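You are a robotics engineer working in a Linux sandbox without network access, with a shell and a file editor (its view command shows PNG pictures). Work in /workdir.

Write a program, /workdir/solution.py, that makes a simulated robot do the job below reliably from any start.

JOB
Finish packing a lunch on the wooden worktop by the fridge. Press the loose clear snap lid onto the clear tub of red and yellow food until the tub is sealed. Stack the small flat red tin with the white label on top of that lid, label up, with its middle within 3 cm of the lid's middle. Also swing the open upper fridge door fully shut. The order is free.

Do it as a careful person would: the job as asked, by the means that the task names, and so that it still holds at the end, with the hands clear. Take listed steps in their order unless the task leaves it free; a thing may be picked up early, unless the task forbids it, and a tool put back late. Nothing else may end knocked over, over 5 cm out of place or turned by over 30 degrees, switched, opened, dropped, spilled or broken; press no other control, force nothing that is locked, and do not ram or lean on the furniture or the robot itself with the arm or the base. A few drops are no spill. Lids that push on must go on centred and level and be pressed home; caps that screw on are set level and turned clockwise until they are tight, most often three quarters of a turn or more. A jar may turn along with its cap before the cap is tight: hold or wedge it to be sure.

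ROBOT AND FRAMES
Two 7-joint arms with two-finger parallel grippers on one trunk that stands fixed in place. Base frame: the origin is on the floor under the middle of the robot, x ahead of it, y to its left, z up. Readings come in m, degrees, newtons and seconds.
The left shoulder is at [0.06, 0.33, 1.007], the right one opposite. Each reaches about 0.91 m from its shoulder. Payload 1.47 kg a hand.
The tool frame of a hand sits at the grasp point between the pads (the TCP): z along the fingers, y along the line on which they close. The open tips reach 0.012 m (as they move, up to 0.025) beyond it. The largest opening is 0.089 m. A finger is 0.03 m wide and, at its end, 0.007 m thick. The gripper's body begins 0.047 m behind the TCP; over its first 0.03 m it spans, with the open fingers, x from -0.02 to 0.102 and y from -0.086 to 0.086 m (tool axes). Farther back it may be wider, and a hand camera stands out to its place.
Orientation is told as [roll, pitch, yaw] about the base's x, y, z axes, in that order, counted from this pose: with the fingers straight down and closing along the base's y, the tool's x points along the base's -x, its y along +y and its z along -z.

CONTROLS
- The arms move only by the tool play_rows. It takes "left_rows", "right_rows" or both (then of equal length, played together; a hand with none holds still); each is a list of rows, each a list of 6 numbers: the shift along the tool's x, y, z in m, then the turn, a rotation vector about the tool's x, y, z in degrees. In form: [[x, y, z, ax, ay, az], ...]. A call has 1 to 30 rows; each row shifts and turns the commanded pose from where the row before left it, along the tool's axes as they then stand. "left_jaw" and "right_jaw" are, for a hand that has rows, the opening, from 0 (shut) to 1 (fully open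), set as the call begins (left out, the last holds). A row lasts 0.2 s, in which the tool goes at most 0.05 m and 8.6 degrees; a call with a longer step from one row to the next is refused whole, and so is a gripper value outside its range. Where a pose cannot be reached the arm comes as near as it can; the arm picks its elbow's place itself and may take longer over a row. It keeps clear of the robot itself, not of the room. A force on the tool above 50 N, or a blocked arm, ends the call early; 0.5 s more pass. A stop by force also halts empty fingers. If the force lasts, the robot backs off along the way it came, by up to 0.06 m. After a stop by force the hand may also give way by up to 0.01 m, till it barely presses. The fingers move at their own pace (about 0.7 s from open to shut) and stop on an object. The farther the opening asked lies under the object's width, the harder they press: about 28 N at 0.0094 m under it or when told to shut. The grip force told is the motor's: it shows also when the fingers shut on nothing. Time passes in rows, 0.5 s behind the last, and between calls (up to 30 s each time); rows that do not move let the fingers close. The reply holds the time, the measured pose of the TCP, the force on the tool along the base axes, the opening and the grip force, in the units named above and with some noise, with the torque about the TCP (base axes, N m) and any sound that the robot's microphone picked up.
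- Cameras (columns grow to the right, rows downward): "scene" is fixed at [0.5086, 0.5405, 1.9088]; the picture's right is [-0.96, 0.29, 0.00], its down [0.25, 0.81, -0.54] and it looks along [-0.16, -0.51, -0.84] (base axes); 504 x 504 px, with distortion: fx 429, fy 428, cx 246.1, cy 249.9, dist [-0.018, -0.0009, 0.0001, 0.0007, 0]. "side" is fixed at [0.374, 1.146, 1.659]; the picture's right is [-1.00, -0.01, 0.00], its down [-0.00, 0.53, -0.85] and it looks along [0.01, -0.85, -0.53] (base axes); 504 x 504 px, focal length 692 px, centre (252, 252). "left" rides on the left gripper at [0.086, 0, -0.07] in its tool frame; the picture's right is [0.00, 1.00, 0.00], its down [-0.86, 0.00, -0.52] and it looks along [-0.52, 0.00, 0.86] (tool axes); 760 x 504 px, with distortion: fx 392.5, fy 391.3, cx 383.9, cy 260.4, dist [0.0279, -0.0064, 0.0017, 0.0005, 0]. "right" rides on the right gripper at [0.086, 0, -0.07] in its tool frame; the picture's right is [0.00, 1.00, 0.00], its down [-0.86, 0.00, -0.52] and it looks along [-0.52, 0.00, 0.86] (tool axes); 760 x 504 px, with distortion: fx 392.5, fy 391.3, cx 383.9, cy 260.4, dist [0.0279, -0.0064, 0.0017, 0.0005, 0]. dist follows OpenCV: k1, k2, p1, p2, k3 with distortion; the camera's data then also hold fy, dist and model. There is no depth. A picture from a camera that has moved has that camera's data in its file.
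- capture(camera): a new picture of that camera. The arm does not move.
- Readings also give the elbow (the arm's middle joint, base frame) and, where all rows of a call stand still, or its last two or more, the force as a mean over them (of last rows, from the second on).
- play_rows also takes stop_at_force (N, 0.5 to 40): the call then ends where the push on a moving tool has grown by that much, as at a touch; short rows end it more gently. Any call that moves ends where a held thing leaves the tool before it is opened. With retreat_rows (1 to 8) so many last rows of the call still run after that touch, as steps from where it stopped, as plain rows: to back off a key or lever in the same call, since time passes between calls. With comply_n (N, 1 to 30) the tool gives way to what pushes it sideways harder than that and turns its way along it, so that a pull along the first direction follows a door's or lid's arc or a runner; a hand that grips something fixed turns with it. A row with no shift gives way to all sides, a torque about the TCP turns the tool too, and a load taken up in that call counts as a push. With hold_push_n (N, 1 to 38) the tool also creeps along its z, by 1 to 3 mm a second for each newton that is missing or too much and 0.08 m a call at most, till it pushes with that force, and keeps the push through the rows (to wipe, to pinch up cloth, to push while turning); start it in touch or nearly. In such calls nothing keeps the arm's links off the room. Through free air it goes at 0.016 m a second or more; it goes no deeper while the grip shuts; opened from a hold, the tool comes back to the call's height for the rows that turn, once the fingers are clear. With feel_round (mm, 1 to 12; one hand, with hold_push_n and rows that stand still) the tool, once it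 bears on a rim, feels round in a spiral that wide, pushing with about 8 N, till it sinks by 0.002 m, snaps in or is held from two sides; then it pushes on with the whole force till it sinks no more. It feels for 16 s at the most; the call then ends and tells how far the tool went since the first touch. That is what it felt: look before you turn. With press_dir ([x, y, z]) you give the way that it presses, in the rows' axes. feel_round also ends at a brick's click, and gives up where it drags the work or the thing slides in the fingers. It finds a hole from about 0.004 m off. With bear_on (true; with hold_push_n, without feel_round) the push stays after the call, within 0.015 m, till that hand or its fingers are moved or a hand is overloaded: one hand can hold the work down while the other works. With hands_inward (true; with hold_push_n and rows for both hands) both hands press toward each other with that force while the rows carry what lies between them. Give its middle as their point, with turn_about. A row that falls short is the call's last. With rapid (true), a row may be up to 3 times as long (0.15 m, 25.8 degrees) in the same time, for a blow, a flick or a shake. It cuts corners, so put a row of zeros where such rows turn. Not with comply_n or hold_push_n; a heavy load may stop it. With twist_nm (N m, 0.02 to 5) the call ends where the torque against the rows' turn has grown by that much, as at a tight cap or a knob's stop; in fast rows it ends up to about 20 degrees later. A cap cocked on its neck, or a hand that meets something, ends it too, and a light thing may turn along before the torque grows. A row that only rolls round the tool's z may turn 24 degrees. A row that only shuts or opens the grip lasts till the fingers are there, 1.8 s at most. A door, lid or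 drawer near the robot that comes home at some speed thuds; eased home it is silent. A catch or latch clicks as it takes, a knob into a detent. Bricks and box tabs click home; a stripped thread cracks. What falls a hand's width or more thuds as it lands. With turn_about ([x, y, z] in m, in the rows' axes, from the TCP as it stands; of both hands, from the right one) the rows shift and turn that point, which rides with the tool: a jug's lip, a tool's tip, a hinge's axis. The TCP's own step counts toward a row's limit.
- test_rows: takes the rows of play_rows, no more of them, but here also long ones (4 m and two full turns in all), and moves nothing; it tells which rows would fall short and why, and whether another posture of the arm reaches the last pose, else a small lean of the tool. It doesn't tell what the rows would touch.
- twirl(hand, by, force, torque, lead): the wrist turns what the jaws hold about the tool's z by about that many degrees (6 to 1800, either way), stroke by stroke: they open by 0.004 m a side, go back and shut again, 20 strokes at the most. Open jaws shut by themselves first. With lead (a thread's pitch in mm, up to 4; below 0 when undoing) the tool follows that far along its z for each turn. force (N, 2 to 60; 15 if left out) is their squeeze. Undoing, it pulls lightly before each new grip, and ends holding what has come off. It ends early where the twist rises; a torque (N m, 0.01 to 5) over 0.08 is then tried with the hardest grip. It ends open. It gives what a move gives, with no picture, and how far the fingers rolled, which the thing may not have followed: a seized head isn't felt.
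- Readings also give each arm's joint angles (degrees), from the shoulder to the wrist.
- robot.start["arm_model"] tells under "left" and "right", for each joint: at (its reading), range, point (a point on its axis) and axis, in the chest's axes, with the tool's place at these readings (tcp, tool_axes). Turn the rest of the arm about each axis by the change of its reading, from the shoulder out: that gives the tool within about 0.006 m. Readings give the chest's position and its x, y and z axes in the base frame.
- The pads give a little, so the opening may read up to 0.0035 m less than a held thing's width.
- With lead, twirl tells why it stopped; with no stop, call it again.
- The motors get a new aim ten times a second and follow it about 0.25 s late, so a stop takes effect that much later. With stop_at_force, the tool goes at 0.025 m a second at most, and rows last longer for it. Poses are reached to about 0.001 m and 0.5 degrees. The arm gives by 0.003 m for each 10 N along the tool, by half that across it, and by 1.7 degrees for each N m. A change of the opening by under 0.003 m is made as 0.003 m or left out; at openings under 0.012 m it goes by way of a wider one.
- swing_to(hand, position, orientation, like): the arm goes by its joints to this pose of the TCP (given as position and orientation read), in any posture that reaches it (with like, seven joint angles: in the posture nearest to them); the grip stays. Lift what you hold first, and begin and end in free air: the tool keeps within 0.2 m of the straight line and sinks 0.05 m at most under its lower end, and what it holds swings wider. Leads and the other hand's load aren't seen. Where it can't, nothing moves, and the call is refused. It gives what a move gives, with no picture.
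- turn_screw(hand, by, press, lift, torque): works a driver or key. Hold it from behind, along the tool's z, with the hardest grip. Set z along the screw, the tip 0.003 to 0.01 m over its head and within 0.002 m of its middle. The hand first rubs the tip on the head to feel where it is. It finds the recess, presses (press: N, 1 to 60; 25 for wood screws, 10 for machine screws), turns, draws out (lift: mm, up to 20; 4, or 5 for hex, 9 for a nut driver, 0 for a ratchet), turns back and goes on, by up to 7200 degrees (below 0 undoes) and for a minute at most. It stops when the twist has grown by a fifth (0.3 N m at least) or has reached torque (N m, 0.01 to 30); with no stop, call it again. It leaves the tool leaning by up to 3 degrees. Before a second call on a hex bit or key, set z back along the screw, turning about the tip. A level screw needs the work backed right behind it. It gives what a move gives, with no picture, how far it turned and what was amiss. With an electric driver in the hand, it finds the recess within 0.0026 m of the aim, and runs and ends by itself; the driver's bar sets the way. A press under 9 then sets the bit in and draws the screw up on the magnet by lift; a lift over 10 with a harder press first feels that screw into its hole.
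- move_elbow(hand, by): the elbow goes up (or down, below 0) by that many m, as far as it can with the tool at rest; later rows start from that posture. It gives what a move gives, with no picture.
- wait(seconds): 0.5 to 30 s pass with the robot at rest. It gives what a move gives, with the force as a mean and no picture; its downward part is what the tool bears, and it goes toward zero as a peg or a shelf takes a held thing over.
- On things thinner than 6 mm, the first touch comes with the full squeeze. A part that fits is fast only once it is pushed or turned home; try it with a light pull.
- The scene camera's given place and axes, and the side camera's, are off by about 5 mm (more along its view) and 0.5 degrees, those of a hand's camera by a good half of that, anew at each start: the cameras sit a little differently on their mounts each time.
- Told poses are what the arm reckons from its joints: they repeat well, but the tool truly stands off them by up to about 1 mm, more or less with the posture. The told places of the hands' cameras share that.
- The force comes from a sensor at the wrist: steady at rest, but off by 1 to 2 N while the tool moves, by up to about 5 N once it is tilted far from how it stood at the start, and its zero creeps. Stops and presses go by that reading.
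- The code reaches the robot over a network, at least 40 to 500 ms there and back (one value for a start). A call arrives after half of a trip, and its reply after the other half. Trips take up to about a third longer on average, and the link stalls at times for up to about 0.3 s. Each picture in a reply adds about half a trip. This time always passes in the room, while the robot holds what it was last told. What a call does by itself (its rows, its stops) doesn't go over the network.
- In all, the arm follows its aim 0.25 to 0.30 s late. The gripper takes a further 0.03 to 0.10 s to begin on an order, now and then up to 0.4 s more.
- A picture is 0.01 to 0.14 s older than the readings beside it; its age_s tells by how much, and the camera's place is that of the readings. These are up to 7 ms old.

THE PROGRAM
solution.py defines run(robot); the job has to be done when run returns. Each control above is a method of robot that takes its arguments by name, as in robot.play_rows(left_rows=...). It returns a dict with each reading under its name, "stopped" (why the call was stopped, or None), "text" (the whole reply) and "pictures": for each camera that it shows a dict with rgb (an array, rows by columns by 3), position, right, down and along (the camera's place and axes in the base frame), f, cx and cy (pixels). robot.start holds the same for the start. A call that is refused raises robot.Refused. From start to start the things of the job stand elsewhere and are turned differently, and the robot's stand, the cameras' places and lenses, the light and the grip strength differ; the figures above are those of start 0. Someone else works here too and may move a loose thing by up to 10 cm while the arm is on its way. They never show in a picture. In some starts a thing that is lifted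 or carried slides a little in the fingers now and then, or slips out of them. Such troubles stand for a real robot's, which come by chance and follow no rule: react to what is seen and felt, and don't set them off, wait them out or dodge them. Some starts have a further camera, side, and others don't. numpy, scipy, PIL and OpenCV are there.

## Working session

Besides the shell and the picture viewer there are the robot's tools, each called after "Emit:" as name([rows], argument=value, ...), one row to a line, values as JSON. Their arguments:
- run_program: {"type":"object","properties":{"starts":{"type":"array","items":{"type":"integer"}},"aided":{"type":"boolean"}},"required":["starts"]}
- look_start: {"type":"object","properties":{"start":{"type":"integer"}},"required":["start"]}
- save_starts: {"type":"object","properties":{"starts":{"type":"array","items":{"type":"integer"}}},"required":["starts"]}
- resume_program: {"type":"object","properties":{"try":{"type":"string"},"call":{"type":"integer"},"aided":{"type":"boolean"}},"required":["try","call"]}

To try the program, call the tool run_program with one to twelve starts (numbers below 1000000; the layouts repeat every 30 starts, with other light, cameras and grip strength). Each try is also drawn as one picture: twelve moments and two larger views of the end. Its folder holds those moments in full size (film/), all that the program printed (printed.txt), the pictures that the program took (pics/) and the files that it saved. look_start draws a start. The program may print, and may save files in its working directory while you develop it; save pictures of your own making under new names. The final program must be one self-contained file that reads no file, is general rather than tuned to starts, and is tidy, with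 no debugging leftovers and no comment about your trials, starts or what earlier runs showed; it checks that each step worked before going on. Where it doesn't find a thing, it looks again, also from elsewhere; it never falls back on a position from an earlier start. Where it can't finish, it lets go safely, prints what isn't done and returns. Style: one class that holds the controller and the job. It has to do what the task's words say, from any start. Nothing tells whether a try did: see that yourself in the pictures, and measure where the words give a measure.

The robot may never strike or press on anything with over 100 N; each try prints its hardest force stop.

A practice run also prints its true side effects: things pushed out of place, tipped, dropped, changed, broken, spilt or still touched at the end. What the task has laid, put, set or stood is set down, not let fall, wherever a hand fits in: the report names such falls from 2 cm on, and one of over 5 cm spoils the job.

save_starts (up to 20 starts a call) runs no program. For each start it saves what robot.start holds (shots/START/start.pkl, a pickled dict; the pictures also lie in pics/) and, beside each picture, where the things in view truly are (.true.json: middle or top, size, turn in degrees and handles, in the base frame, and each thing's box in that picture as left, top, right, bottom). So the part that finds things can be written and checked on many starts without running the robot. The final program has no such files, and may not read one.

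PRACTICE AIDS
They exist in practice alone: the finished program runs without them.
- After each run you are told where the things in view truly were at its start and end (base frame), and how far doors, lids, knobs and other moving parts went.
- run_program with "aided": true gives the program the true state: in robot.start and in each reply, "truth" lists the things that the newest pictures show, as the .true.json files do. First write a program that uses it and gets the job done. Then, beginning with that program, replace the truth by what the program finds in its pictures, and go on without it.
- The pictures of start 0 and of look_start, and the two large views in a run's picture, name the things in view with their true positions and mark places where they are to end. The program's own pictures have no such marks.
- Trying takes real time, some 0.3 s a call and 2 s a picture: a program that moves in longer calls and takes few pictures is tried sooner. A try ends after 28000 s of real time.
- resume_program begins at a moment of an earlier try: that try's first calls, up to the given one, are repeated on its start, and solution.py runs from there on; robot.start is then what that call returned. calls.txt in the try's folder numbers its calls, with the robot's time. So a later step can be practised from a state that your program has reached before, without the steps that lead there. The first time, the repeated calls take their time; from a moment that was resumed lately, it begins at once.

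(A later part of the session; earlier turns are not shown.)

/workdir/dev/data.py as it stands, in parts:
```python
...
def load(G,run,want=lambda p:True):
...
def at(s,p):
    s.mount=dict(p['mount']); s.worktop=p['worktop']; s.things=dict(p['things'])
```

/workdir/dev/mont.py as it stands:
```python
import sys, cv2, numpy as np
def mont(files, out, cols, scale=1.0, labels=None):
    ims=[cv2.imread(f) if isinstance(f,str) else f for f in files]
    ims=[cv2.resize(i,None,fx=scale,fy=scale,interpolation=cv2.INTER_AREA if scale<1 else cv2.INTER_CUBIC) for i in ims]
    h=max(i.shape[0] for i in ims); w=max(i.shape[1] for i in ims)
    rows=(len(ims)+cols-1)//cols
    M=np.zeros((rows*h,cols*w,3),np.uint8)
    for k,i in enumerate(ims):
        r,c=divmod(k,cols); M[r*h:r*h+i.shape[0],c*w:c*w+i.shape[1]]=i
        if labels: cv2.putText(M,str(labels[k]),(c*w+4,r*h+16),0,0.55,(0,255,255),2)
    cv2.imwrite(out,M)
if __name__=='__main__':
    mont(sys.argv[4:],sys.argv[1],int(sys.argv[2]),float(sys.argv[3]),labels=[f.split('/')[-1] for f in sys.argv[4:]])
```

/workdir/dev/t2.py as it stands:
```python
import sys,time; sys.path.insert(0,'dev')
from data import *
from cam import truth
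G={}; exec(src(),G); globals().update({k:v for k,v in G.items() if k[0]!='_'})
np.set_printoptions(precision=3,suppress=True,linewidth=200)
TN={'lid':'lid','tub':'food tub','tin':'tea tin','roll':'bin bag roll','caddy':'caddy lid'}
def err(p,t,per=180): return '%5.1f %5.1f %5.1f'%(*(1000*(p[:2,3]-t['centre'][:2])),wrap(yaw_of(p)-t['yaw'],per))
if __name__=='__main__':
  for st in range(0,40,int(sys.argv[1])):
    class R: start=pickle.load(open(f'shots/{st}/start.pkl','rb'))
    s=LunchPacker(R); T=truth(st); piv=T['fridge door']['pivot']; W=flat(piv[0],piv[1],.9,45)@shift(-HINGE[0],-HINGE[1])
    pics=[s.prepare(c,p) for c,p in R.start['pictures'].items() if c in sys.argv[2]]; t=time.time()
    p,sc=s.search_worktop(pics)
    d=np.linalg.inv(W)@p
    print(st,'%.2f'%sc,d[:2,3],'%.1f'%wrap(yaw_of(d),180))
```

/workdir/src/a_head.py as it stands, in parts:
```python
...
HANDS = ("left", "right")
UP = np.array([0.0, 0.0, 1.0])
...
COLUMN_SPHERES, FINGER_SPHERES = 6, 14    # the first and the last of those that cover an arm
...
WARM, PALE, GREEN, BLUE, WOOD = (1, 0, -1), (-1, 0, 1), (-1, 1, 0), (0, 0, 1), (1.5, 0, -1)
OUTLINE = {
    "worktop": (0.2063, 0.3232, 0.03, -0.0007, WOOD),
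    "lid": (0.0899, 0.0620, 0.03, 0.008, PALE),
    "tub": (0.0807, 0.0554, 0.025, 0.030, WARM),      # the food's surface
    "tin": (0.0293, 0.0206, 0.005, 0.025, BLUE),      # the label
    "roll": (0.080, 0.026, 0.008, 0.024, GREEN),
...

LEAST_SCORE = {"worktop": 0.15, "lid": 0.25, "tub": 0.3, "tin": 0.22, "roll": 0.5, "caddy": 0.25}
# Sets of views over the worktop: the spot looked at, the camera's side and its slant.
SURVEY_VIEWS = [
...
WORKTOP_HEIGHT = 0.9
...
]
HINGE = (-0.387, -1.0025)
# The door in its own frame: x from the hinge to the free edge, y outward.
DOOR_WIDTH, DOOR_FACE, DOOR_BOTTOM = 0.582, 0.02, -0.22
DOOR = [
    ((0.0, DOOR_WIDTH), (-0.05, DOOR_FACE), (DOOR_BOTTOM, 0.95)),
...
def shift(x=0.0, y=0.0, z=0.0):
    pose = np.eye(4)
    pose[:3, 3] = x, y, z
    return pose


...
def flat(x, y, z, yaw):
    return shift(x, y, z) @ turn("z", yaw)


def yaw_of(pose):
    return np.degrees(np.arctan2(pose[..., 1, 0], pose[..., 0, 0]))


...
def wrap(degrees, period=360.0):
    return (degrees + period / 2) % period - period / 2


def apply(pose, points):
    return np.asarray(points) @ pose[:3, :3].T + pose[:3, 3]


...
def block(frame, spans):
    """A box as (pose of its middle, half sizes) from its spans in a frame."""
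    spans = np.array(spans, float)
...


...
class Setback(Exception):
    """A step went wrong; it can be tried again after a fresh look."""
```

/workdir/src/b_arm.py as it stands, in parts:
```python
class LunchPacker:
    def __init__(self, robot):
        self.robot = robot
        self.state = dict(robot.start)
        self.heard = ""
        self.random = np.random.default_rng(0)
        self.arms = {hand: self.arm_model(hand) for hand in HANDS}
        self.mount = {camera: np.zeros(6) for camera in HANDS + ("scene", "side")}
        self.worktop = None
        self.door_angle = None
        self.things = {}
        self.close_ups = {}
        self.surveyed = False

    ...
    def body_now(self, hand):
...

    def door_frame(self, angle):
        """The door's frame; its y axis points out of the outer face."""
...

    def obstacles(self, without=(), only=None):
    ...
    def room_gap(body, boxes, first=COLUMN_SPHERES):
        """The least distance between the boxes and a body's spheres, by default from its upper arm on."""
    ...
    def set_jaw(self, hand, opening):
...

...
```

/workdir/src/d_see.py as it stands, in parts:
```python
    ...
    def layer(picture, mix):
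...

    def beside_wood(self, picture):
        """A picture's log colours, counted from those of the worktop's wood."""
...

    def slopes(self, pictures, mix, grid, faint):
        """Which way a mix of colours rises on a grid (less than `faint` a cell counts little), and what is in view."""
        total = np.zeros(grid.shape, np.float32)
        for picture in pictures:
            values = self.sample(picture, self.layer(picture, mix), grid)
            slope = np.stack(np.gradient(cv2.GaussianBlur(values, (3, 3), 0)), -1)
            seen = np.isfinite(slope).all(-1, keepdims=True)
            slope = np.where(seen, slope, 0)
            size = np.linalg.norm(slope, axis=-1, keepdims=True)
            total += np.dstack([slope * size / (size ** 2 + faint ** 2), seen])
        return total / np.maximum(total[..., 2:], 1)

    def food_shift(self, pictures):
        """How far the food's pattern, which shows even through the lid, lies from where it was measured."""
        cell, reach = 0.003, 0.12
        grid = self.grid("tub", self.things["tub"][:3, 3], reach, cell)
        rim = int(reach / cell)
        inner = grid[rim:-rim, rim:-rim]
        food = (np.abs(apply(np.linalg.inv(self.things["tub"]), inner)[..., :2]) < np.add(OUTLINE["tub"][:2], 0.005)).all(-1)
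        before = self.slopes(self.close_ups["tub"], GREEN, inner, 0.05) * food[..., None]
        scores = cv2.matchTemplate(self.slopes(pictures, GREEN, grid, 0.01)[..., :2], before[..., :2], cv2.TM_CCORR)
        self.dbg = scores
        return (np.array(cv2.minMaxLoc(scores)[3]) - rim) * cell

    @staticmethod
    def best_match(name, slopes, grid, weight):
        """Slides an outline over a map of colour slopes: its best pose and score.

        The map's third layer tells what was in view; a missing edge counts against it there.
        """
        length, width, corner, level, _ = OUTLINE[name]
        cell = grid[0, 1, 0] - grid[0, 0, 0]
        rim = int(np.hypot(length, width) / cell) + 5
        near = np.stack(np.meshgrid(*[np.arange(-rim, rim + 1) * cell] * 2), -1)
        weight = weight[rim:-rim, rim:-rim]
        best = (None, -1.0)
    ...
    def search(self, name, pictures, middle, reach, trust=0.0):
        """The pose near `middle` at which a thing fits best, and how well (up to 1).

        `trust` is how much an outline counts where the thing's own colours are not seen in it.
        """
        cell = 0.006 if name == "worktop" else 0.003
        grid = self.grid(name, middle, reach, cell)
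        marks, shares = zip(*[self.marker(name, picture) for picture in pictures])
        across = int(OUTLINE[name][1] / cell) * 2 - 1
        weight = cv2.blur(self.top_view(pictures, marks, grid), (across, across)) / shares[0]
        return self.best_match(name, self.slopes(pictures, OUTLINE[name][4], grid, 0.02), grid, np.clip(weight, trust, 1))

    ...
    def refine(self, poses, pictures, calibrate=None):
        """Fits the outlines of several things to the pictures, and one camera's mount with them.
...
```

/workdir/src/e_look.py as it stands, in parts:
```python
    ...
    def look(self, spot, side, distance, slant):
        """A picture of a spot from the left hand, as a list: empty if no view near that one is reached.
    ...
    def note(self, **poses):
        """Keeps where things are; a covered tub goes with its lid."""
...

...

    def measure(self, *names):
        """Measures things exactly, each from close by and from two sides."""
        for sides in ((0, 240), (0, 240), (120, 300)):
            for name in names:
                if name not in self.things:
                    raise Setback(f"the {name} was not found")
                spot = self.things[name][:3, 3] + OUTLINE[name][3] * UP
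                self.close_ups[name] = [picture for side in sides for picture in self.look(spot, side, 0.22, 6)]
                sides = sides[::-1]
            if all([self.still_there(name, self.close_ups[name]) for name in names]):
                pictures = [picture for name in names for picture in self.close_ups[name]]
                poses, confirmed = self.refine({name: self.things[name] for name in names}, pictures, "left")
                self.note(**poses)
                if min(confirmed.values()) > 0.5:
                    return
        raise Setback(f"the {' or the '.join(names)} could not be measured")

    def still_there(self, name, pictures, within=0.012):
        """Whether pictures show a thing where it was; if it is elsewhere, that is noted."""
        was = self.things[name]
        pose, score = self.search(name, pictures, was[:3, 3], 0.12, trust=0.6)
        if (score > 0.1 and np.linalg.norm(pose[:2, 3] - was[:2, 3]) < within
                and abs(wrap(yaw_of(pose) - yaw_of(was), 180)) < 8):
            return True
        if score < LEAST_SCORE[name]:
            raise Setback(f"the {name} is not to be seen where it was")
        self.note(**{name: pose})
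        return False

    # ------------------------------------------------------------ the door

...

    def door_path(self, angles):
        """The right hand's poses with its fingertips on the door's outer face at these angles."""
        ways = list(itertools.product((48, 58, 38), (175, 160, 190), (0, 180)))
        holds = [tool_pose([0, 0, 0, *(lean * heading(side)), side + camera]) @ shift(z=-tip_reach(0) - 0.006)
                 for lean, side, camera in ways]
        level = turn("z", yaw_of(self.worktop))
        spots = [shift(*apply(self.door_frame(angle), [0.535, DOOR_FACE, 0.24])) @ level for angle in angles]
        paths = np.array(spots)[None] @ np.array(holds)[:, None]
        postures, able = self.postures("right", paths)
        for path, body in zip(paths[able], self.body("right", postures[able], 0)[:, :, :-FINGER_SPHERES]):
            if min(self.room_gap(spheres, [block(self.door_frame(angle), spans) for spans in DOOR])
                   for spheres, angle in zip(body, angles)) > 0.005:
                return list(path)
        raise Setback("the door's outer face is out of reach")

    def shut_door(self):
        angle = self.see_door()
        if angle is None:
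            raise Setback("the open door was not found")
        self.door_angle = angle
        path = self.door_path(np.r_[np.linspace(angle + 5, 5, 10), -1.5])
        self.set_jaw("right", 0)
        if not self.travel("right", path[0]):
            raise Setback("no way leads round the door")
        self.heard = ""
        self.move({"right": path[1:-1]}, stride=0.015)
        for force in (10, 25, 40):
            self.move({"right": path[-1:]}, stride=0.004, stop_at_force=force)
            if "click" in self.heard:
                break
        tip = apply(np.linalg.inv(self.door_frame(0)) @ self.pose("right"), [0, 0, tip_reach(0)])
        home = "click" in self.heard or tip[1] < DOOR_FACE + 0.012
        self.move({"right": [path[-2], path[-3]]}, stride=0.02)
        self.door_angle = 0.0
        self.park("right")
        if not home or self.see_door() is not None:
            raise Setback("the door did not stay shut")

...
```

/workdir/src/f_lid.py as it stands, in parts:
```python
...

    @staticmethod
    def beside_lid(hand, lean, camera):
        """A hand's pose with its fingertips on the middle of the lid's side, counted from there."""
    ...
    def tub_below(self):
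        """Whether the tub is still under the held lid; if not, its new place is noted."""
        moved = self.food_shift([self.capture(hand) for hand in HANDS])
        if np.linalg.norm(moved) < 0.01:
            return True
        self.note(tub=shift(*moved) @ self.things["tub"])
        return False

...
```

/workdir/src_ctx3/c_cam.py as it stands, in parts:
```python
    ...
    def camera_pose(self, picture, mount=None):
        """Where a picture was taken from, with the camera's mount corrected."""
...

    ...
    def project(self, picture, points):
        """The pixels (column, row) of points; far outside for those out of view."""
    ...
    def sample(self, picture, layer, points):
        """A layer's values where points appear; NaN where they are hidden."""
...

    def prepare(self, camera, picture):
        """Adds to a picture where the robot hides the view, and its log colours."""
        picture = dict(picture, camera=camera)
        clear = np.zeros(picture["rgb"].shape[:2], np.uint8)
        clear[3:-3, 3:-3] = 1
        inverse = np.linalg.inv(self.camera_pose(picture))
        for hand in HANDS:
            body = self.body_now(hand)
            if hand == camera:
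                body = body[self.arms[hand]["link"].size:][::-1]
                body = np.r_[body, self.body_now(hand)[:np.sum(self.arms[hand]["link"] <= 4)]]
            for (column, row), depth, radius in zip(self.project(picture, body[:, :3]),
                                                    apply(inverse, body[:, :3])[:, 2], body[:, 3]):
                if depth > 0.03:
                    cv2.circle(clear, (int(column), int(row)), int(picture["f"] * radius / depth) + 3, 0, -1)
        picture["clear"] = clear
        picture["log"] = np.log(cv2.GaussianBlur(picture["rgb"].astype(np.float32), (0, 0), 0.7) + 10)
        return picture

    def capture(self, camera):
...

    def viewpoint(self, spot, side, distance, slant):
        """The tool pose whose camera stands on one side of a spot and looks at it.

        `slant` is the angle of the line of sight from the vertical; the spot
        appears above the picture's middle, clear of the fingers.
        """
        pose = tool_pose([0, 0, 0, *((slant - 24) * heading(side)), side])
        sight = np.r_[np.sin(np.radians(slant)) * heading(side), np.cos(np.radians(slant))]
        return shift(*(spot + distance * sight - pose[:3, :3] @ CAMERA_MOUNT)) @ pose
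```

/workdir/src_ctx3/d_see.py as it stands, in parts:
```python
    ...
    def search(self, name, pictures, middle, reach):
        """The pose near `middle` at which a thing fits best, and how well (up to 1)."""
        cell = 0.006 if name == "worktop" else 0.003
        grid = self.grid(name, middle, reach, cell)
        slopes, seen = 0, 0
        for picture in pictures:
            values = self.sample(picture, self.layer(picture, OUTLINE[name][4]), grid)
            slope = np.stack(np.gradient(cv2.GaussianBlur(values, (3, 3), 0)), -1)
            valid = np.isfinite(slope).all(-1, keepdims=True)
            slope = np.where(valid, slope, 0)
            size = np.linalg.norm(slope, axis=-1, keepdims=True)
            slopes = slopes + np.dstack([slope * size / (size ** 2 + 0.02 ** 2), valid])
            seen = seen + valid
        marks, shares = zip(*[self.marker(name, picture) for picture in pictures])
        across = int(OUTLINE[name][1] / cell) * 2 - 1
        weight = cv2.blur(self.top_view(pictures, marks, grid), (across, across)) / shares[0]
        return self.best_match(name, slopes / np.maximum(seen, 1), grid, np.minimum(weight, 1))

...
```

View /tmp/m.png

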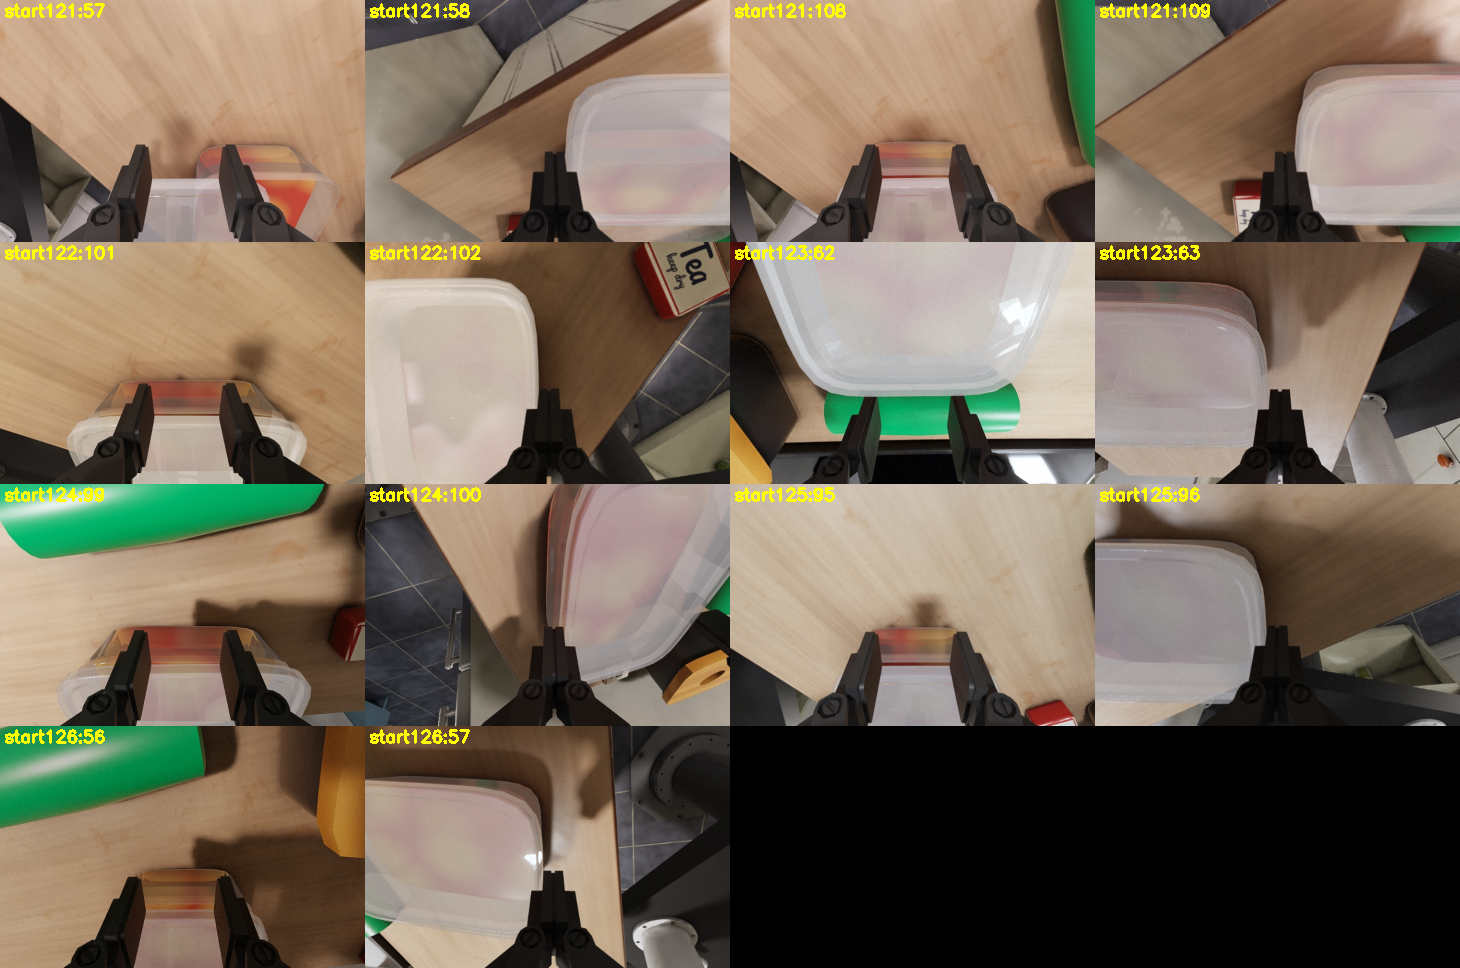

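```bash
cd /workdir && cat > dev/t20.py <<'E'
from t2 import *
import glob
# close-up checks: score at the truth and best false score
def true_pose(p,name):
    t=p['truth'][TN[name]]; return flat(*t['centre'][:2],t['foot_top_z'][0] if name!='tub' else .9,t['yaw'])
def groups(run):
    s,pics=load(G,run,lambda p:'measure' in p['tag'] or p['tag'].endswith(('carry_lid>capture','press_lid>capture','take_tin>capture','stack_tin>capture')))
    out=[]; k=0
    while k<len(pics):
        p=pics[k]; tag=p['tag']
        if 'measure' in tag:
            g=pics[k:k+2] if k+1<len(pics) and pics[k+1]['tag']==tag else pics[k:k+1]
            # which thing is looked at
            d={n:np.linalg.norm(s.project(p,(q[:3,3]+OUTLINE[n][3]*UP)[None])[0]-[384,213]) for n,q in p['things'].items() if n in('lid','tub','tin')}
            if p['things']['lid'][2,3]>.92:
                d.pop('tub')
                if 'tin' in d and p['things']['tin'][2,3]>.92: out.append(('measure','tin',g)); out.append(('measure','lid',g)); k+=len(g); continue
            out.append(('measure',min(d,key=d.get),g))
        elif tag.endswith('carry_lid>capture'): g=pics[k:k+3]; out.append(('carry','lid',g))
        elif tag.endswith('press_lid>capture'): g=pics[k:k+1]; out.append(('press','lid',g))
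        elif tag.endswith('take_tin>capture'): g=pics[k:k+1]; out.append(('take','tin',g))
        else: g=pics[k:k+2]; out.append(('over','lid',g))
        k+=len(g)
    return s,out
if __name__=='__main__':
  for f in sorted(glob.glob('runs/'+sys.argv[1]+'/data.pkl')):
    run=f.split('/')[1]; s,gs=groups(run); line=[]
    for kind,name,g in gs:
        if name not in sys.argv[2]: continue
        at(s,g[-1]); T=true_pose(g[-1],name)
        pose,sc=s.search(name,g,np.r_[T[:2,3],s.things[name][2,3]],0.12,trust=float(sys.argv[3]))
        e=np.linalg.norm(pose[:2,3]-T[:2,3])*1e3
        line.append('%s%s%s:%d %.2f%s'%(kind[0],name[0],'^' if T[2,3]>.92 else '',g[0]['n'],sc,'' if e<6 else '(ERR%.0f)'%e))
    print(run,*line,sep=' | ')
E
python dev/t20.py '02[3-8]*' tin 0.6; python dev/t20.py '02[3-8]*' tin 0.0;  python dev/t20.py '02[3-8]*' lid 0.6
```

```text
023_start120
023_start133
024_start120 | mt:198 0.83 | tt:205 0.85 | mt^:218 0.54 | mt^:223 0.46 | mt^:228 0.36 | mt^:233 0.47 | mt^:239 0.56 | mt^:244 0.31 | mt^:273 0.56 | mt^:279 0.20(ERR35) | mt^:286 0.29 | tt^:294 0.16(ERR108) | mt^:323 0.57 | mt^:329 0.21 | mt^:336 0.28 | tt^:344 0.15(ERR103) | mt^:357 0.58 | mt^:363 0.17(ERR35) | mt^:370 0.30 | tt^:378 0.16(ERR103) | mt^:407 0.57 | mt^:413 0.20 | mt^:420 0.27 | tt^:428 0.16(ERR102)
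024_start133 | mt:92 0.77 | tt:101 0.71 | mt^:114 0.41 | mt^:119 0.35 | mt^:150 0.53 | mt^:156 0.50 | mt^:184 0.52 | mt^:190 0.49 | tt^:197 0.31 | mt^:224 0.52 | mt^:230 0.49 | mt^:235 0.46 | mt^:264 0.54
028_start121 | mt:140 0.74 | tt:147 0.79 | mt^:160 0.38 | mt^:165 0.33
028_start122 | mt:132 0.78 | tt:139 0.81 | mt^:152 0.17(ERR100) | mt^:157 0.20(ERR115) | mt^:171 0.21(ERR92) | mt^:176 0.20(ERR155) | mt^:189 0.19(ERR92) | mt^:194 0.21(ERR155) | mt^:207 0.20(ERR142) | mt^:212 0.19(ERR155) | mt^:225 0.20(ERR92) | mt^:230 0.19(ERR155)
028_start123 | mt:96 0.75 | tt:103 0.77 | mt^:116 0.33 | mt^:121 0.29
028_start124 | mt:132 0.74 | tt:140 0.77 | mt^:154 0.50 | mt^:159 0.37
028_start125 | mt:126 0.77 | tt:135 0.79 | mt^:155 0.25(ERR172) | mt^:160 0.24(ERR174) | mt^:165 0.25(ERR172) | mt^:170 0.29(ERR117) | mt^:177 0.25(ERR128) | mt^:182 0.24 | mt^:195 0.22(ERR172) | mt^:200 0.30 | mt^:205 0.23(ERR172) | mt^:210 0.26 | mt^:215 0.19(ERR61) | mt^:220 0.29 | mt^:224 0.33 | mt^:236 0.25(ERR172) | mt^:241 0.23 | mt^:246 0.25(ERR170) | mt^:251 0.30(ERR117) | mt^:258 0.25(ERR128) | mt^:263 0.26 | mt^:276 0.22(ERR172) | mt^:281 0.25 | mt^:286 0.19(ERR58) | mt^:291 0.30(ERR122) | mt^:298 0.22
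028_start126 | mt:88 0.80 | tt:95 0.78 | mt^:108 0.31 | mt^:113 0.29(ERR157)
023_start120
023_start133
024_start120 | mt:198 0.83 | tt:205 0.85 | mt^:218 0.54 | mt^:223 0.46 | mt^:228 0.36 | mt^:233 0.47 | mt^:239 0.56 | mt^:244 0.31 | mt^:273 0.56 | mt^:279 0.19 | mt^:286 0.29 | tt^:294 -0.00(ERR174) | mt^:323 0.57 | mt^:329 0.21 | mt^:336 0.28 | tt^:344 -0.00(ERR174) | mt^:357 0.58 | mt^:363 0.14 | mt^:370 0.30 | tt^:378 0.00(ERR174) | mt^:407 0.57 | mt^:413 0.20 | mt^:420 0.27 | tt^:428 0.03(ERR39)
024_start133 | mt:92 0.77 | tt:101 0.71 | mt^:114 0.41 | mt^:119 0.35 | mt^:150 0.53 | mt^:156 0.50 | mt^:184 0.52 | mt^:190 0.49 | tt^:197 0.31 | mt^:224 0.52 | mt^:230 0.49 | mt^:235 0.46 | mt^:264 0.54
028_start121 | mt:140 0.74 | tt:147 0.79 | mt^:160 0.38 | mt^:165 0.33
028_start122 | mt:132 0.78 | tt:139 0.81 | mt^:152 0.10 | mt^:157 0.02(ERR6) | mt^:171 0.01(ERR126) | mt^:176 0.07 | mt^:189 0.02(ERR6) | mt^:194 0.12(ERR6) | mt^:207 0.01(ERR31) | mt^:212 0.09 | mt^:225 0.01(ERR30) | mt^:230 0.09
028_start123 | mt:96 0.75 | tt:103 0.77 | mt^:116 0.33 | mt^:121 0.29
028_start124 | mt:132 0.74 | tt:140 0.77 | mt^:154 0.50 | mt^:159 0.37
028_start125 | mt:126 0.77 | tt:135 0.79 | mt^:155 0.10 | mt^:160 0.23 | mt^:165 0.12 | mt^:170 0.15 | mt^:177 0.21 | mt^:182 0.24 | mt^:195 0.17 | mt^:200 0.30 | mt^:205 0.22 | mt^:210 0.26 | mt^:215 0.05 | mt^:220 0.29 | mt^:224 0.33 | mt^:236 0.10 | mt^:241 0.23 | mt^:246 0.14 | mt^:251 0.15 | mt^:258 0.18 | mt^:263 0.26 | mt^:276 0.14 | mt^:281 0.25 | mt^:286 0.02(ERR32) | mt^:291 0.27 | mt^:298 0.22
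028_start126 | mt:88 0.80 | tt:95 0.78 | mt^:108 0.31 | mt^:113 0.16
023_start120 | ml:24 0.63 | cl:41 0.35 | ml^:74 0.23 | ml^:86 0.24 | ml^:98 0.23 | ml^:110 0.23 | ml^:122 0.23
023_start133 | ml:22 0.66 | cl:38 0.50 | ml:74 0.11(ERR137) | ml:86 0.34(ERR9) | ml:104 0.34(ERR9) | ml:122 0.34(ERR9) | ml:140 0.34(ERR9)
024_start120 | ml:24 0.63 | cl:39 0.32 | ml^:70 0.25 | pl^:76 0.15 | ml^:94 0.23 | cl^:105 0.34 | ml:136 0.62 | cl:151 0.68 | ml^:180 0.23 | pl^:186 0.15 | ol^:211 0.20 | ml^:218 0.23 | ml^:223 0.19 | ml^:228 0.41 | ml^:233 0.19 | ml^:239 0.47 | ml^:244 0.20 | ml^:273 0.38 | ml^:279 0.46 | ml^:286 0.45 | ml^:323 0.38 | ml^:329 0.46 | ml^:336 0.45 | ml^:357 0.30 | ml^:363 0.43 | ml^:370 0.44 | ml^:407 0.38 | ml^:413 0.46 | ml^:420 0.44
024_start133 | ml:22 0.66 | cl:38 0.50 | ml^:73 0.56 | pl^:80 0.28 | ol^:107 0.17(ERR6) | ml^:114 0.63 | ml^:119 0.60 | ml^:150 0.74 | ml^:156 0.73 | ml^:184 0.74 | ml^:190 0.72 | ml^:224 0.73 | ml^:230 0.74 | ml^:235 0.74 | ml^:264 0.74
028_start121 | ml:24 0.68 | cl:38 0.66 | ml:76 0.68 | cl:89 0.66 | ml^:118 0.60 | pl^:124 0.36 | ml^:135 0.60 | ol^:153 0.31 | ml^:160 0.72 | ml^:165 0.64
028_start122 | ml:67 0.44 | cl:82 0.46(ERR7) | ml^:111 0.77 | pl^:116 0.22 | ml^:127 0.78 | ol^:145 0.21 | ml^:152 0.78 | ml^:157 0.76 | ml^:171 0.78 | ml^:176 0.79 | ml^:189 0.78 | ml^:194 0.78 | ml^:207 0.79 | ml^:212 0.79 | ml^:225 0.77 | ml^:230 0.79
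028_start123 | ml:28 0.53 | cl:45 0.41 | ml^:74 0.45 | pl^:80 0.29 | ml^:91 0.34 | ol^:109 0.48 | ml^:116 0.73 | ml^:121 0.69
028_start124 | ml:26 0.46 | cl:41 0.19 | ml:61 0.51 | cl:76 0.47 | ml^:109 0.39 | pl^:116 0.48 | ml^:127 0.38 | ol^:146 0.28(ERR7) | ml^:154 0.50 | ml^:159 0.37
028_start125 | ml:26 0.50 | cl:41 0.23 | ml:63 0.41 | cl:78 0.60(ERR7) | ml^:106 0.40 | pl^:112 0.34 | ml^:121 0.39 | ol^:141 0.10(ERR8) | ml^:155 0.49 | ml^:160 0.51 | ml^:165 0.50 | ml^:170 0.19 | ml^:177 0.37 | ml^:182 0.34 | ml^:195 0.59 | ml^:200 0.35 | ml^:205 0.57 | ml^:210 0.36 | ml^:215 0.69 | ml^:220 0.35 | ml^:224 0.41 | ml^:236 0.49 | ml^:241 0.47 | ml^:246 0.45 | ml^:251 0.20 | ml^:258 0.37 | ml^:263 0.34 | ml^:276 0.56 | ml^:281 0.34 | ml^:286 0.65 | ml^:291 0.56 | ml^:298 0.30
028_start126 | ml:24 0.63 | cl:39 0.37 | ml^:66 0.48 | pl^:72 0.27 | ml^:83 0.40 | ol^:101 0.37 | ml^:108 0.64 | ml^:113 0.58
```

```bash
cd /workdir && cat > dev/t21.py <<'E'
from t20 import *
# rectified colour + layer views for given run:n:name
ims=[];lab=[]
for a in sys.argv[1:]:
    run,n,name=a.split(':'); s,pics=load(G,run,lambda p:p['n']==int(n)); p=pics[0]; at(s,p); T=true_pose(p,name)
    cell=0.001 if name!='tin' else 0.0004
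    span=np.arange(-140,140)*cell
    grid=np.stack(np.meshgrid(span,span,[OUTLINE[name][3]]),-1)[:,:,0]+T[:3,3]
    rgb=np.stack([s.sample(p,p['rgb'][...,k].astype(np.float32),grid) for k in range(3)],-1)
    ims.append(np.nan_to_num(rgb).astype(np.uint8)); lab.append(a[9:])
    for mix in ((-1,0,1),(0,0,1)) if name!='tin' else ((-1,1,0),(0,0,1)):
        v=s.sample(p,s.layer(p,mix),grid); v=np.nan_to_num(v-np.nanmedian(v))
        ims.append(np.repeat(np.clip(128+v*(400 if name!='tin' else 150),0,255)[...,None],3,2).astype(np.uint8)); lab.append(str(mix))
mont(ims,'/tmp/m.png',6,0.85,lab)
E
python dev/t21.py 024_start120:76:lid 024_start120:70:lid 028_start125:141:lid 028_start124:41:lid 028_start122:116:lid 028_start125:170:lid 028_start122:152:tin 028_start125:155:tin
```

```text
(no output)
```

View /tmp/m.png

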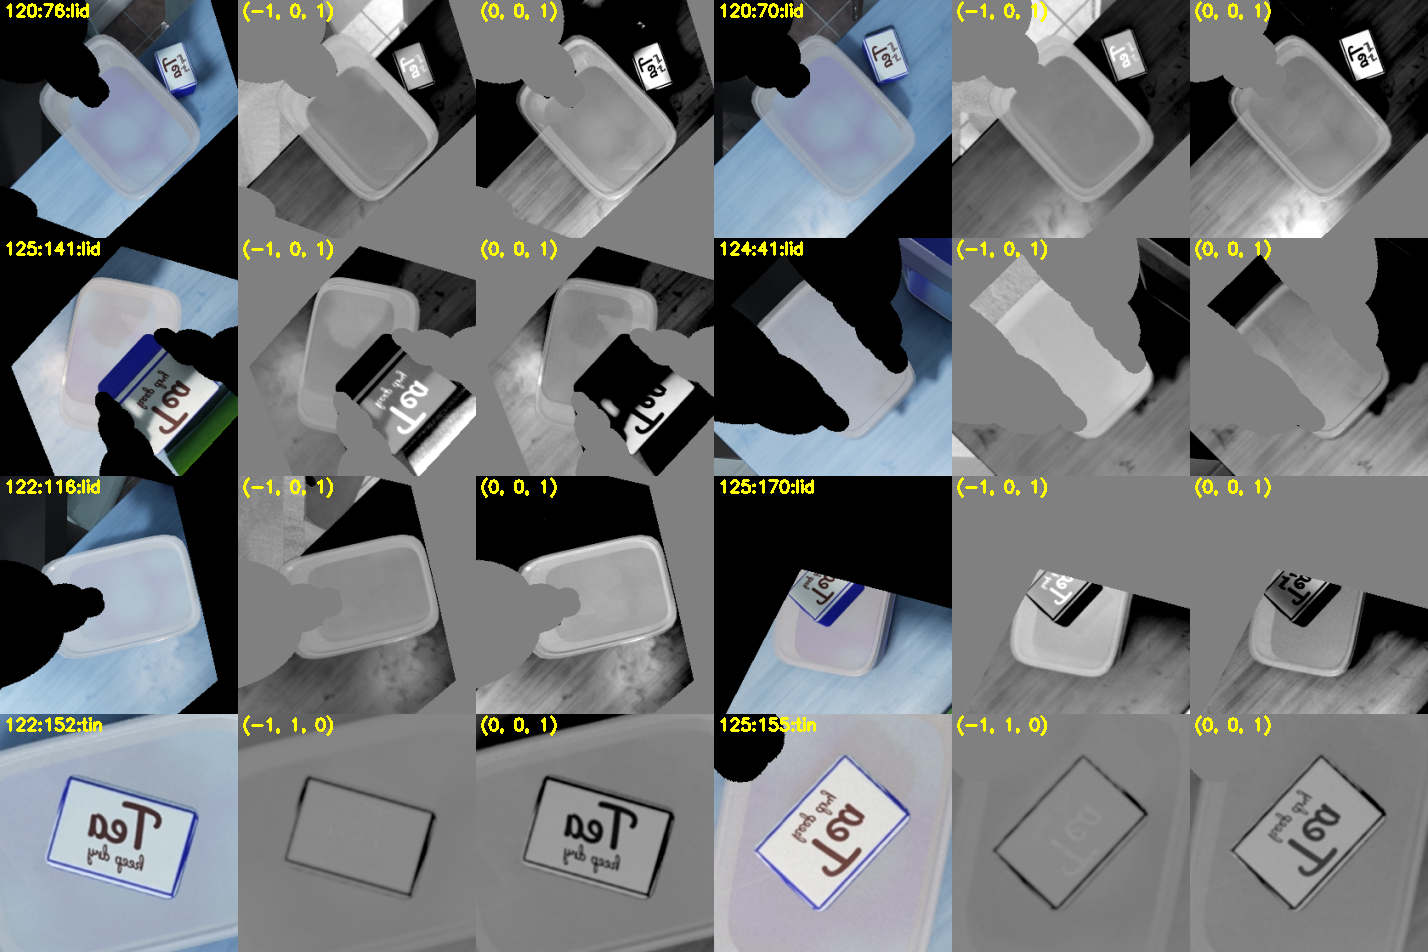

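```bash
cd /workdir && python - <<'E'
import re
p='src/d_see.py'; s=open(p).read()
s=s.replace('''        cell = 0.006 if name == "worktop" else 0.003
''','''        cell = CELL.get(name, 0.003)
''')
open(p,'w').write(s)
p='src/a_head.py'; s=open(p).read()
s=s.replace('''
LEAST_SCORE =''','''CELL = {"worktop": 0.006, "tin": 0.001}    # of the grid on which an outline is sought, if not 0.003
LEAST_SCORE =''')
open(p,'w').write(s)
E
cat > dev/t22.py <<'E'
from t20 import *
import glob,collections
R={}
for f in sorted(glob.glob('runs/02[3-8]*/data.pkl')):
    run=f.split('/')[1]
    if run=='023_start133': continue
    R[run]=groups(run)
def test(name,label,trust,maxper=8):
    res=collections.defaultdict(list); t0=time.time()
    for run,(s,gs) in R.items():
        n=0
        for kind,nm,g in gs:
            if nm!=name or n>=maxper: continue
            at(s,g[-1]); T=true_pose(g[-1],name)
            if np.linalg.norm(T[:2,3]-s.things[name][:2,3])>0.03: continue
            n+=1
            pose,sc=s.search(name,g,np.r_[T[:2,3],s.things[name][2,3]],0.12,trust=trust)
            e=np.linalg.norm(pose[:2,3]-T[:2,3])*1e3
            res[kind+('^' if T[2,3]>.92 else '')].append((sc if e<9 else -sc))
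    print(label,' | '.join('%s %s'%(k,np.sort(v)[:5].round(2)) for k,v in sorted(res.items())),'%.0fs'%(time.time()-t0),flush=True)
if __name__=='__main__':
  if sys.argv[1]=='tin':
    for cell in (0.001,0.0015):
        for mix in ((0,0,1),(-1,1,0),(-0.5,0.5,0.5)):
            CELL['tin']=cell; OUTLINE['tin']=OUTLINE['tin'][:4]+(mix,); test('tin','%s %s'%(cell,mix),0.3,5)
  else:
    for mix in ((-1,0,1),(-0.8,0,1),(-0.6,0,1),(-0.4,0,1),(0,0,1)):
        OUTLINE['lid']=OUTLINE['lid'][:4]+(mix,); test('lid',str(mix),0.6,12)
E
export OMP_NUM_THREADS=1; (python dev/t22.py tin > /tmp/a.txt 2>&1 &  python dev/t22.py lid > /tmp/b.txt 2>&1; wait); cat /tmp/a.txt /tmp/b.txt
```

```text
(-1, 0, 1) carry [0.19 0.23 0.32 0.35 0.37] | carry^ [0.34] | measure [0.41 0.44 0.46 0.5  0.51] | measure^ [0.19 0.23 0.23 0.23 0.23] | over^ [0.1  0.17 0.2  0.21 0.28] | press^ [0.15 0.15 0.22 0.27 0.28] 39s
(-0.8, 0, 1) carry [0.19 0.26 0.32 0.33 0.36] | carry^ [0.37] | measure [0.39 0.44 0.44 0.47 0.5 ] | measure^ [0.19 0.35 0.36 0.36 0.37] | over^ [-0.08  0.17  0.28  0.29  0.33] | press^ [0.25 0.27 0.28 0.29 0.29] 35s
(-0.6, 0, 1) carry [0.18 0.24 0.3  0.3  0.34] | carry^ [0.39] | measure [0.36 0.39 0.43 0.44 0.47] | measure^ [0.18 0.32 0.33 0.34 0.35] | over^ [-0.08  0.15  0.26  0.3   0.37] | press^ [0.25 0.26 0.28 0.29 0.3 ] 39s
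(-0.4, 0, 1) carry [0.17 0.22 0.27 0.28 0.31] | carry^ [0.4] | measure [0.34 0.36 0.38 0.41 0.43] | measure^ [0.18 0.3  0.3  0.32 0.34] | over^ [-0.08  0.15  0.24  0.3   0.37] | press^ [0.24 0.25 0.28 0.28 0.29] 38s
(0, 0, 1) carry [-0.15  0.18  0.19  0.22  0.23] | carry^ [0.4] | measure [0.25 0.27 0.28 0.34 0.35] | measure^ [0.17 0.25 0.26 0.26 0.3 ] | over^ [-0.09  0.14  0.2   0.3   0.36] | press^ [0.21 0.25 0.27 0.27 0.27] 33s
```

```bash
cd /workdir && cat /tmp/a.txt; export OMP_NUM_THREADS=1; timeout 500 python dev/t22.py tin; free -m
```

```text
0.001 (0, 0, 1) measure [0.68 0.69 0.7  0.73 0.79] | measure^ [0.24 0.28 0.29 0.3  0.31] | take [0.52 0.62 0.72 0.72 0.73] 27s
0.001 (-1, 1, 0) measure [0.38 0.39 0.42 0.42 0.43] | measure^ [-0.22 -0.22 -0.22 -0.21 -0.17] | take [0.32 0.43 0.5  0.51 0.52] 28s
0.001 (-0.5, 0.5, 0.5) measure [0.6  0.61 0.65 0.66 0.69] | measure^ [-0.22  0.18  0.19  0.2   0.2 ] | take [0.51 0.54 0.6  0.64 0.66] 30s
0.0015 (0, 0, 1) measure [0.85 0.85 0.87 0.88 0.89] | measure^ [-0.13  0.11  0.14  0.14  0.15] | take [0.61 0.77 0.79 0.83 0.89] 14s
0.0015 (-1, 1, 0) measure [0.27 0.28 0.29 0.38 0.43] | measure^ [-0.22 -0.22 -0.22 -0.21 -0.21] | take [0.2  0.37 0.47 0.52 0.54] 14s
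0.0015 (-0.5, 0.5, 0.5) measure [0.73 0.73 0.74 0.83 0.85] | measure^ [-0.22 -0.22 -0.21 -0.15 -0.12] | take [0.6  0.69 0.69 0.73 0.85] 14s
               total        used        free      shared  buff/cache   available
Mem:            3984         335        3385          13         483        3649
Swap:              0           0           0
```

```bash
cd /workdir && python - <<'E'
p='src/c_cam.py'; s=open(p).read()
old=s[s.index("        for hand in HANDS:\n            body = self.body_now(hand)"):s.index("            for (column, row), depth")]
new='''        for hand in HANDS:
            body = self.body_now(hand)
            if hand == camera:
                body = np.r_[body[:np.sum(self.arms[hand]["link"] <= 4)], body[-FINGER_SPHERES:]]
            if hand in self.loads:
                body = np.r_[body, np.c_[apply(self.pose(hand), self.loads[hand][:, :3]), self.loads[hand][:, 3]]]
'''
print(old)
E
grep -n "def load" -A10 dev/data.py | tail -12; cat > dev/t23.py <<'E'
from t22 import *
for mix in ((-1,0,1),(-0.8,0,1),(-0.7,0,1),(-0.5,0,1)):
    OUTLINE['lid']=OUTLINE['lid'][:4]+(mix,); E={0:[],1:[]}
    for run,(s,gs) in R.items():
        n=0
        for kind,nm,g in gs:
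            if nm!='lid' or kind!='measure' or n>=5: continue
            at(s,g[-1]); T=true_pose(g[-1],nm)
            if np.linalg.norm(T[:2,3]-s.things[nm][:2,3])>0.01: continue
            n+=1
            poses,c=s.refine({nm:s.things[nm]},g,'left')
            E[int(T[2,3]>.92)].append([*((poses[nm][:2,3]-T[:2,3])*1e3),wrap(yaw_of(poses[nm])-yaw_of(T),180),c[nm]])
    for k in E:
        e=np.array(E[k]); print(mix,k,len(e),'rms',np.sqrt((e[:,:3]**2).mean(0)).round(2),'max',np.abs(e[:,:3]).max(0).round(1),'conf',np.sort(e[:,3])[:4])
E
python dev/t23.py
```

```text
        for hand in HANDS:
            body = self.body_now(hand)
            if hand == camera:
                body = body[self.arms[hand]["link"].size:][::-1]
                body = np.r_[body, self.body_now(hand)[:np.sum(self.arms[hand]["link"] <= 4)]]

--
18:def load(G,run,want=lambda p:True):
19-    d=pickle.load(open(f'/workdir/runs/{run}/data.pkl','rb'))
20-    class R: start=d['start']
21-    s=G['LunchPacker'](R); pics=[]
22-    for p in d['log']:
23-        if not want(p): continue
24-        p=dict(p); p['rgb']=cv2.imdecode(p['rgb'],1)
25-        for h in ('left','right'): s.state[h+'_joint angles']=p['joints'][h]; s.state[h+'_opening']=p['opening'][h]
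26-        s.mount=dict(p['mount']); pics.append(s.prepare(p['camera'],p))
27-    return s,pics
28-def at(s,p):
(-1, 0, 1) 0 13 rms [0.7  0.68 0.25] max [1.1 1.3 0.5] conf [0.89 0.91 0.92 0.93]
(-1, 0, 1) 1 32 rms [0.83 0.65 0.33] max [1.5 1.4 0.7] conf [0.89 0.89 0.9  0.9 ]
(-0.8, 0, 1) 0 13 rms [1.62 0.88 0.26] max [3.5 1.7 0.5] conf [0.84 0.87 0.88 0.88]
(-0.8, 0, 1) 1 32 rms [0.87 0.67 0.33] max [1.7 1.4 0.6] conf [0.96 0.96 0.96 0.96]
(-0.7, 0, 1) 0 13 rms [2.03 0.82 0.27] max [3.5 1.3 0.6] conf [0.76 0.83 0.84 0.87]
(-0.7, 0, 1) 1 32 rms [0.87 0.79 0.33] max [1.7 2.4 0.6] conf [0.9  0.95 0.95 0.95]
(-0.5, 0, 1) 0 13 rms [2.24 0.89 0.31] max [3.9 1.9 0.8] conf [0.69 0.76 0.84 0.87]
(-0.5, 0, 1) 1 32 rms [0.87 0.8  0.33] max [1.7 2.3 0.6] conf [0.86 0.94 0.94 0.94]
```

```bash
cd /workdir && python - <<'E'
def sub(p,old,new):
    s=open(p).read(); assert s.count(old)==1,(p,old,s.count(old)); open(p,'w').write(s.replace(old,new))
def cut(p,a,b,new):
    s=open(p).read(); i=s.index(a); j=s.index(b,i); open(p,'w').write(s[:i]+new+s[j:])
cut('src/a_head.py','CELL = {','# Sets of views','''# Seeking an outline: the grid's cell, the mix of colours and the least score that counts.
SEARCH = {
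    "worktop": (0.006, WOOD, 0.15),
    "lid": (0.003, (-0.8, 0, 1), 0.25),
    "tub": (0.003, WARM, 0.3),
    "tin": (0.001, BLUE, 0.2),
    "roll": (0.003, GREEN, 0.5),
    "caddy": (0.003, WARM, 0.25),
}
LEAST_SCORE = {name: score for name, (_, _, score) in SEARCH.items()}
''')
sub('src/a_head.py','''HINGE = (-0.387, -1.0025)
''','''HINGE = (-0.387, -1.0025)
AJAR = 16                 # up to this angle, the door is not told from its handle by sight
DOOR_VIEWS = [(55, 0.75, 55), (62, 0.85, 42)]     # the camera's side, distance and slant
''')
sub('src/a_head.py','''        self.close_ups = {}
''','''        self.doubted = {}
''')
sub('src/d_see.py','''        cell = CELL.get(name, 0.003)
''','''        cell, mix, _ = SEARCH[name]
''')
sub('src/d_see.py','self.slopes(pictures, OUTLINE[name][4], grid, 0.02)','self.slopes(pictures, mix, grid)')
sub('src/d_see.py','''    def slopes(self, pictures, mix, grid, faint):
        """Which way a mix of colours rises on a grid (less than `faint` a cell counts little), and what is in view."""''','''    def slopes(self, pictures, mix, grid):
        """Which way a mix of colours rises on a grid (faint slopes count little), and what is in view."""''')
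sub('src/d_see.py','faint ** 2','0.02 ** 2')
cut('src/d_see.py','    def food_shift','    @staticmethod\n    def best_match','''    def food_shift(self, pictures):
        """The least shift of the tub that accounts for the bright food that pictures show beside the lid."""
        cell, tub = 0.005, self.things["tub"]
        grid = self.grid("tub", tub[:3, 3], 0.1, cell).reshape(-1, 3)
        levels = WORKTOP_HEIGHT + np.linspace(0, 0.075, 16)
        sights = []
        for picture in pictures:
            colour = self.beside_wood(picture)
            food = (colour @ WARM > 0.6) & (colour[..., 0] > -0.6)
            eye = self.camera_pose(picture)[:3, 3]
            rays = grid[self.sample(picture, food.astype(np.float32), grid) > 0.9] - eye
            points = eye + rays[:, None] * ((levels - eye[2]) / rays[:, 2:])[..., None]
            sights.append(np.insert(points, 3, 0.005 if picture["camera"] in HANDS else 0.015, axis=2))
        sights = np.concatenate(sights)
        sights = sights[(self.room_gap(sights, self.obstacles(only="worktop"), 0) < 0)
                        & (self.room_gap(sights, self.obstacles(without=("worktop", "lid", "tub")), 0) > 0.005)]
        length, width, _, level, _ = OUTLINE["tub"]
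        spans = (-length, length), (-width, width), (0, level)
        shifts = np.mgrid[-0.1:0.1:21j, -0.1:0.1:21j].reshape(2, -1).T
        stray = [np.sum(self.room_gap(sights, [block(shift(*offset) @ tub, spans)], 0) > 0) for offset in shifts]
        return shifts[np.argmin(np.multiply(stray, cell ** 2) + 0.005 * np.linalg.norm(shifts, axis=1))]

''')
cut('src/c_cam.py','            if hand == camera:','            for (column, row), depth','''            if hand == camera:
                body = np.r_[body[:np.sum(self.arms[hand]["link"] <= 4)], body[-FINGER_SPHERES:]]
            if self.state[hand + "_grasp_force"] > 10 and self.state[hand + "_opening"] > 0.02:
                body = np.r_[body, [[*apply(self.pose(hand), [0, 0, 0.006]), 0.04]]]     # what it holds
''')
sub('src/c_cam.py','''    def viewpoint(''','''    def capture_all(self, *hands):
        """Pictures from these hands and from the fixed cameras."""
        return [self.capture(camera) for camera in hands + tuple(set(self.robot.start["pictures"]) - set(HANDS))]

    def viewpoint(''')
cut('src/e_look.py','    def measure(','    def still_there','''    def measure(self, *names):
        """Measures things exactly, each from close by and from two sides."""
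        for sides in ((0, 240), (0, 240), (120, 300)):
            close_ups = {}
            for name in names:
                if name not in self.things:
                    raise Setback(f"the {name} was not found")
                spot = self.things[name][:3, 3] + OUTLINE[name][3] * UP
                close_ups[name] = [picture for side in sides for picture in self.look(spot, side, 0.22, 6)]
                sides = sides[::-1]
            if all([self.still_there(name, close_ups[name]) for name in names]):
                poses, confirmed = self.refine({name: self.things[name] for name in names},
                                               sum(close_ups.values(), []), "left")
                self.note(**poses)
                if min(confirmed.values()) > 0.5:
                    return
        raise Setback(f"the {' or the '.join(names)} could not be measured")

''')
sub('src/e_look.py','0.12, trust=0.6)\n        if (score','0.12, trust=0.3 if name == "tin" else 0.6)\n        if (score')
cut('src/e_look.py','    # ------------------------------------------------------------ the door','    def door_path','''    def doubt(self, name):
        """Whether to heed a sign that a thing has gone: not if it was measured again right there after the last."""
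        was, self.doubted[name] = self.doubted.get(name), self.things[name]
        return was is None or np.linalg.norm(was[:2, 3] - self.things[name][:2, 3]) > 0.006

    # ------------------------------------------------------------ the door

    def see_door(self, views):
        """The angle at which the door's pale free end stands out from the dark floor; None if it is at most ajar."""
        angles = np.arange(AJAR, 80, 0.5)
        across = np.array([(DOOR_WIDTH - 0.04, -0.035), (DOOR_WIDTH - 0.015, -0.035),
                           (DOOR_WIDTH + 0.015, 0.012), (DOOR_WIDTH + 0.04, 0.012)])
        points = np.array([[(x, y, DOOR_BOTTOM + z) for z in np.linspace(0.02, 0.2, 10)] for x, y in across])
        points = np.array([apply(self.door_frame(angle), points) for angle in angles])
        spot = apply(self.door_frame(25), [DOOR_WIDTH, 0, DOOR_BOTTOM + 0.07])
        for picture in (picture for view in views for picture in self.look(spot, *view)):
            light = self.sample(picture, picture["log"].mean(2), points)
            contrast = np.nan_to_num(light[:, :2].min(1) - light[:, 2:].max(1))
            contrast = np.clip(contrast, -0.5, 0.8).mean(1)
            if contrast.max() > 0.2:
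                return float(angles[contrast > 0.8 * contrast.max()].mean())
        return None

''')
cut('src/e_look.py','        angle = self.see_door()','        self.set_jaw("right", 0)','''        angle = self.see_door(DOOR_VIEWS)
        if angle is None and self.door_angle is None:
            raise Setback("the open door was not found")
        self.door_angle = angle or AJAR
        path = self.door_path(np.r_[np.linspace(self.door_angle + 5, 5, 10), -1.5])
''')
sub('src/e_look.py','self.see_door() is not None','self.see_door(DOOR_VIEWS[:1])')
sub('src/f_lid.py','''        moved = self.food_shift([self.capture(hand) for hand in HANDS])
        if np.linalg.norm(moved) < 0.01:''','''        moved = self.food_shift(self.capture_all(*HANDS))
        if not moved.any() or not self.doubt("tub"):''')
E
grep -n "grasp_force" dev/*.py | head; python - <<'E'
import pickle
d=pickle.load(open('/workdir/shots/0/start.pkl','rb')); print(d['pictures'].keys(), [k for k in d])
import glob
print(sum('side' in pickle.load(open(f,'rb'))['pictures'] for f in glob.glob('/workdir/shots/*/start.pkl')), len(glob.glob('/workdir/shots/*/start.pkl')))
E
```

```text
dev/lib.py:21:        print(tag,'t',o['t'],h,'p',p,'uv %.4f %.4f'%(p@U,p@V),'o',o[h+'_orientation'],'F',o[h+'_contact_force'],'T',o[h+'_wrist_torque'],'op',o[h+'_opening'],o[h+'_grasp_force'],'q',o[h+'_joint angles'],'el',o[h+'_elbow'],'STOP' if o['stopped'] else '',o['stopped'] or '',{k:v for k,v in o.items() if 'sound' in k or 'hear' in k})
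dict_keys(['scene', 'right', 'left', 'side']) ['stopped', 'text', 't', 'left_position', 'left_orientation', 'left_contact_force', 'left_wrist_torque', 'left_opening', 'left_grasp_force', 'left_joint angles', 'left_elbow', 'right_position', 'right_orientation', 'right_contact_force', 'right_wrist_torque', 'right_opening', 'right_grasp_force', 'right_joint angles', 'right_elbow', 'chest position', 'chest axes', 'pictures', 'arm_model']
40 40Traceback (most recent call last):
  File "<stdin>", line 21, in <module>
  File "<stdin>", line 2, in sub
AssertionError: ('src/a_head.py', '        self.close_ups = {}\n', 0)
```

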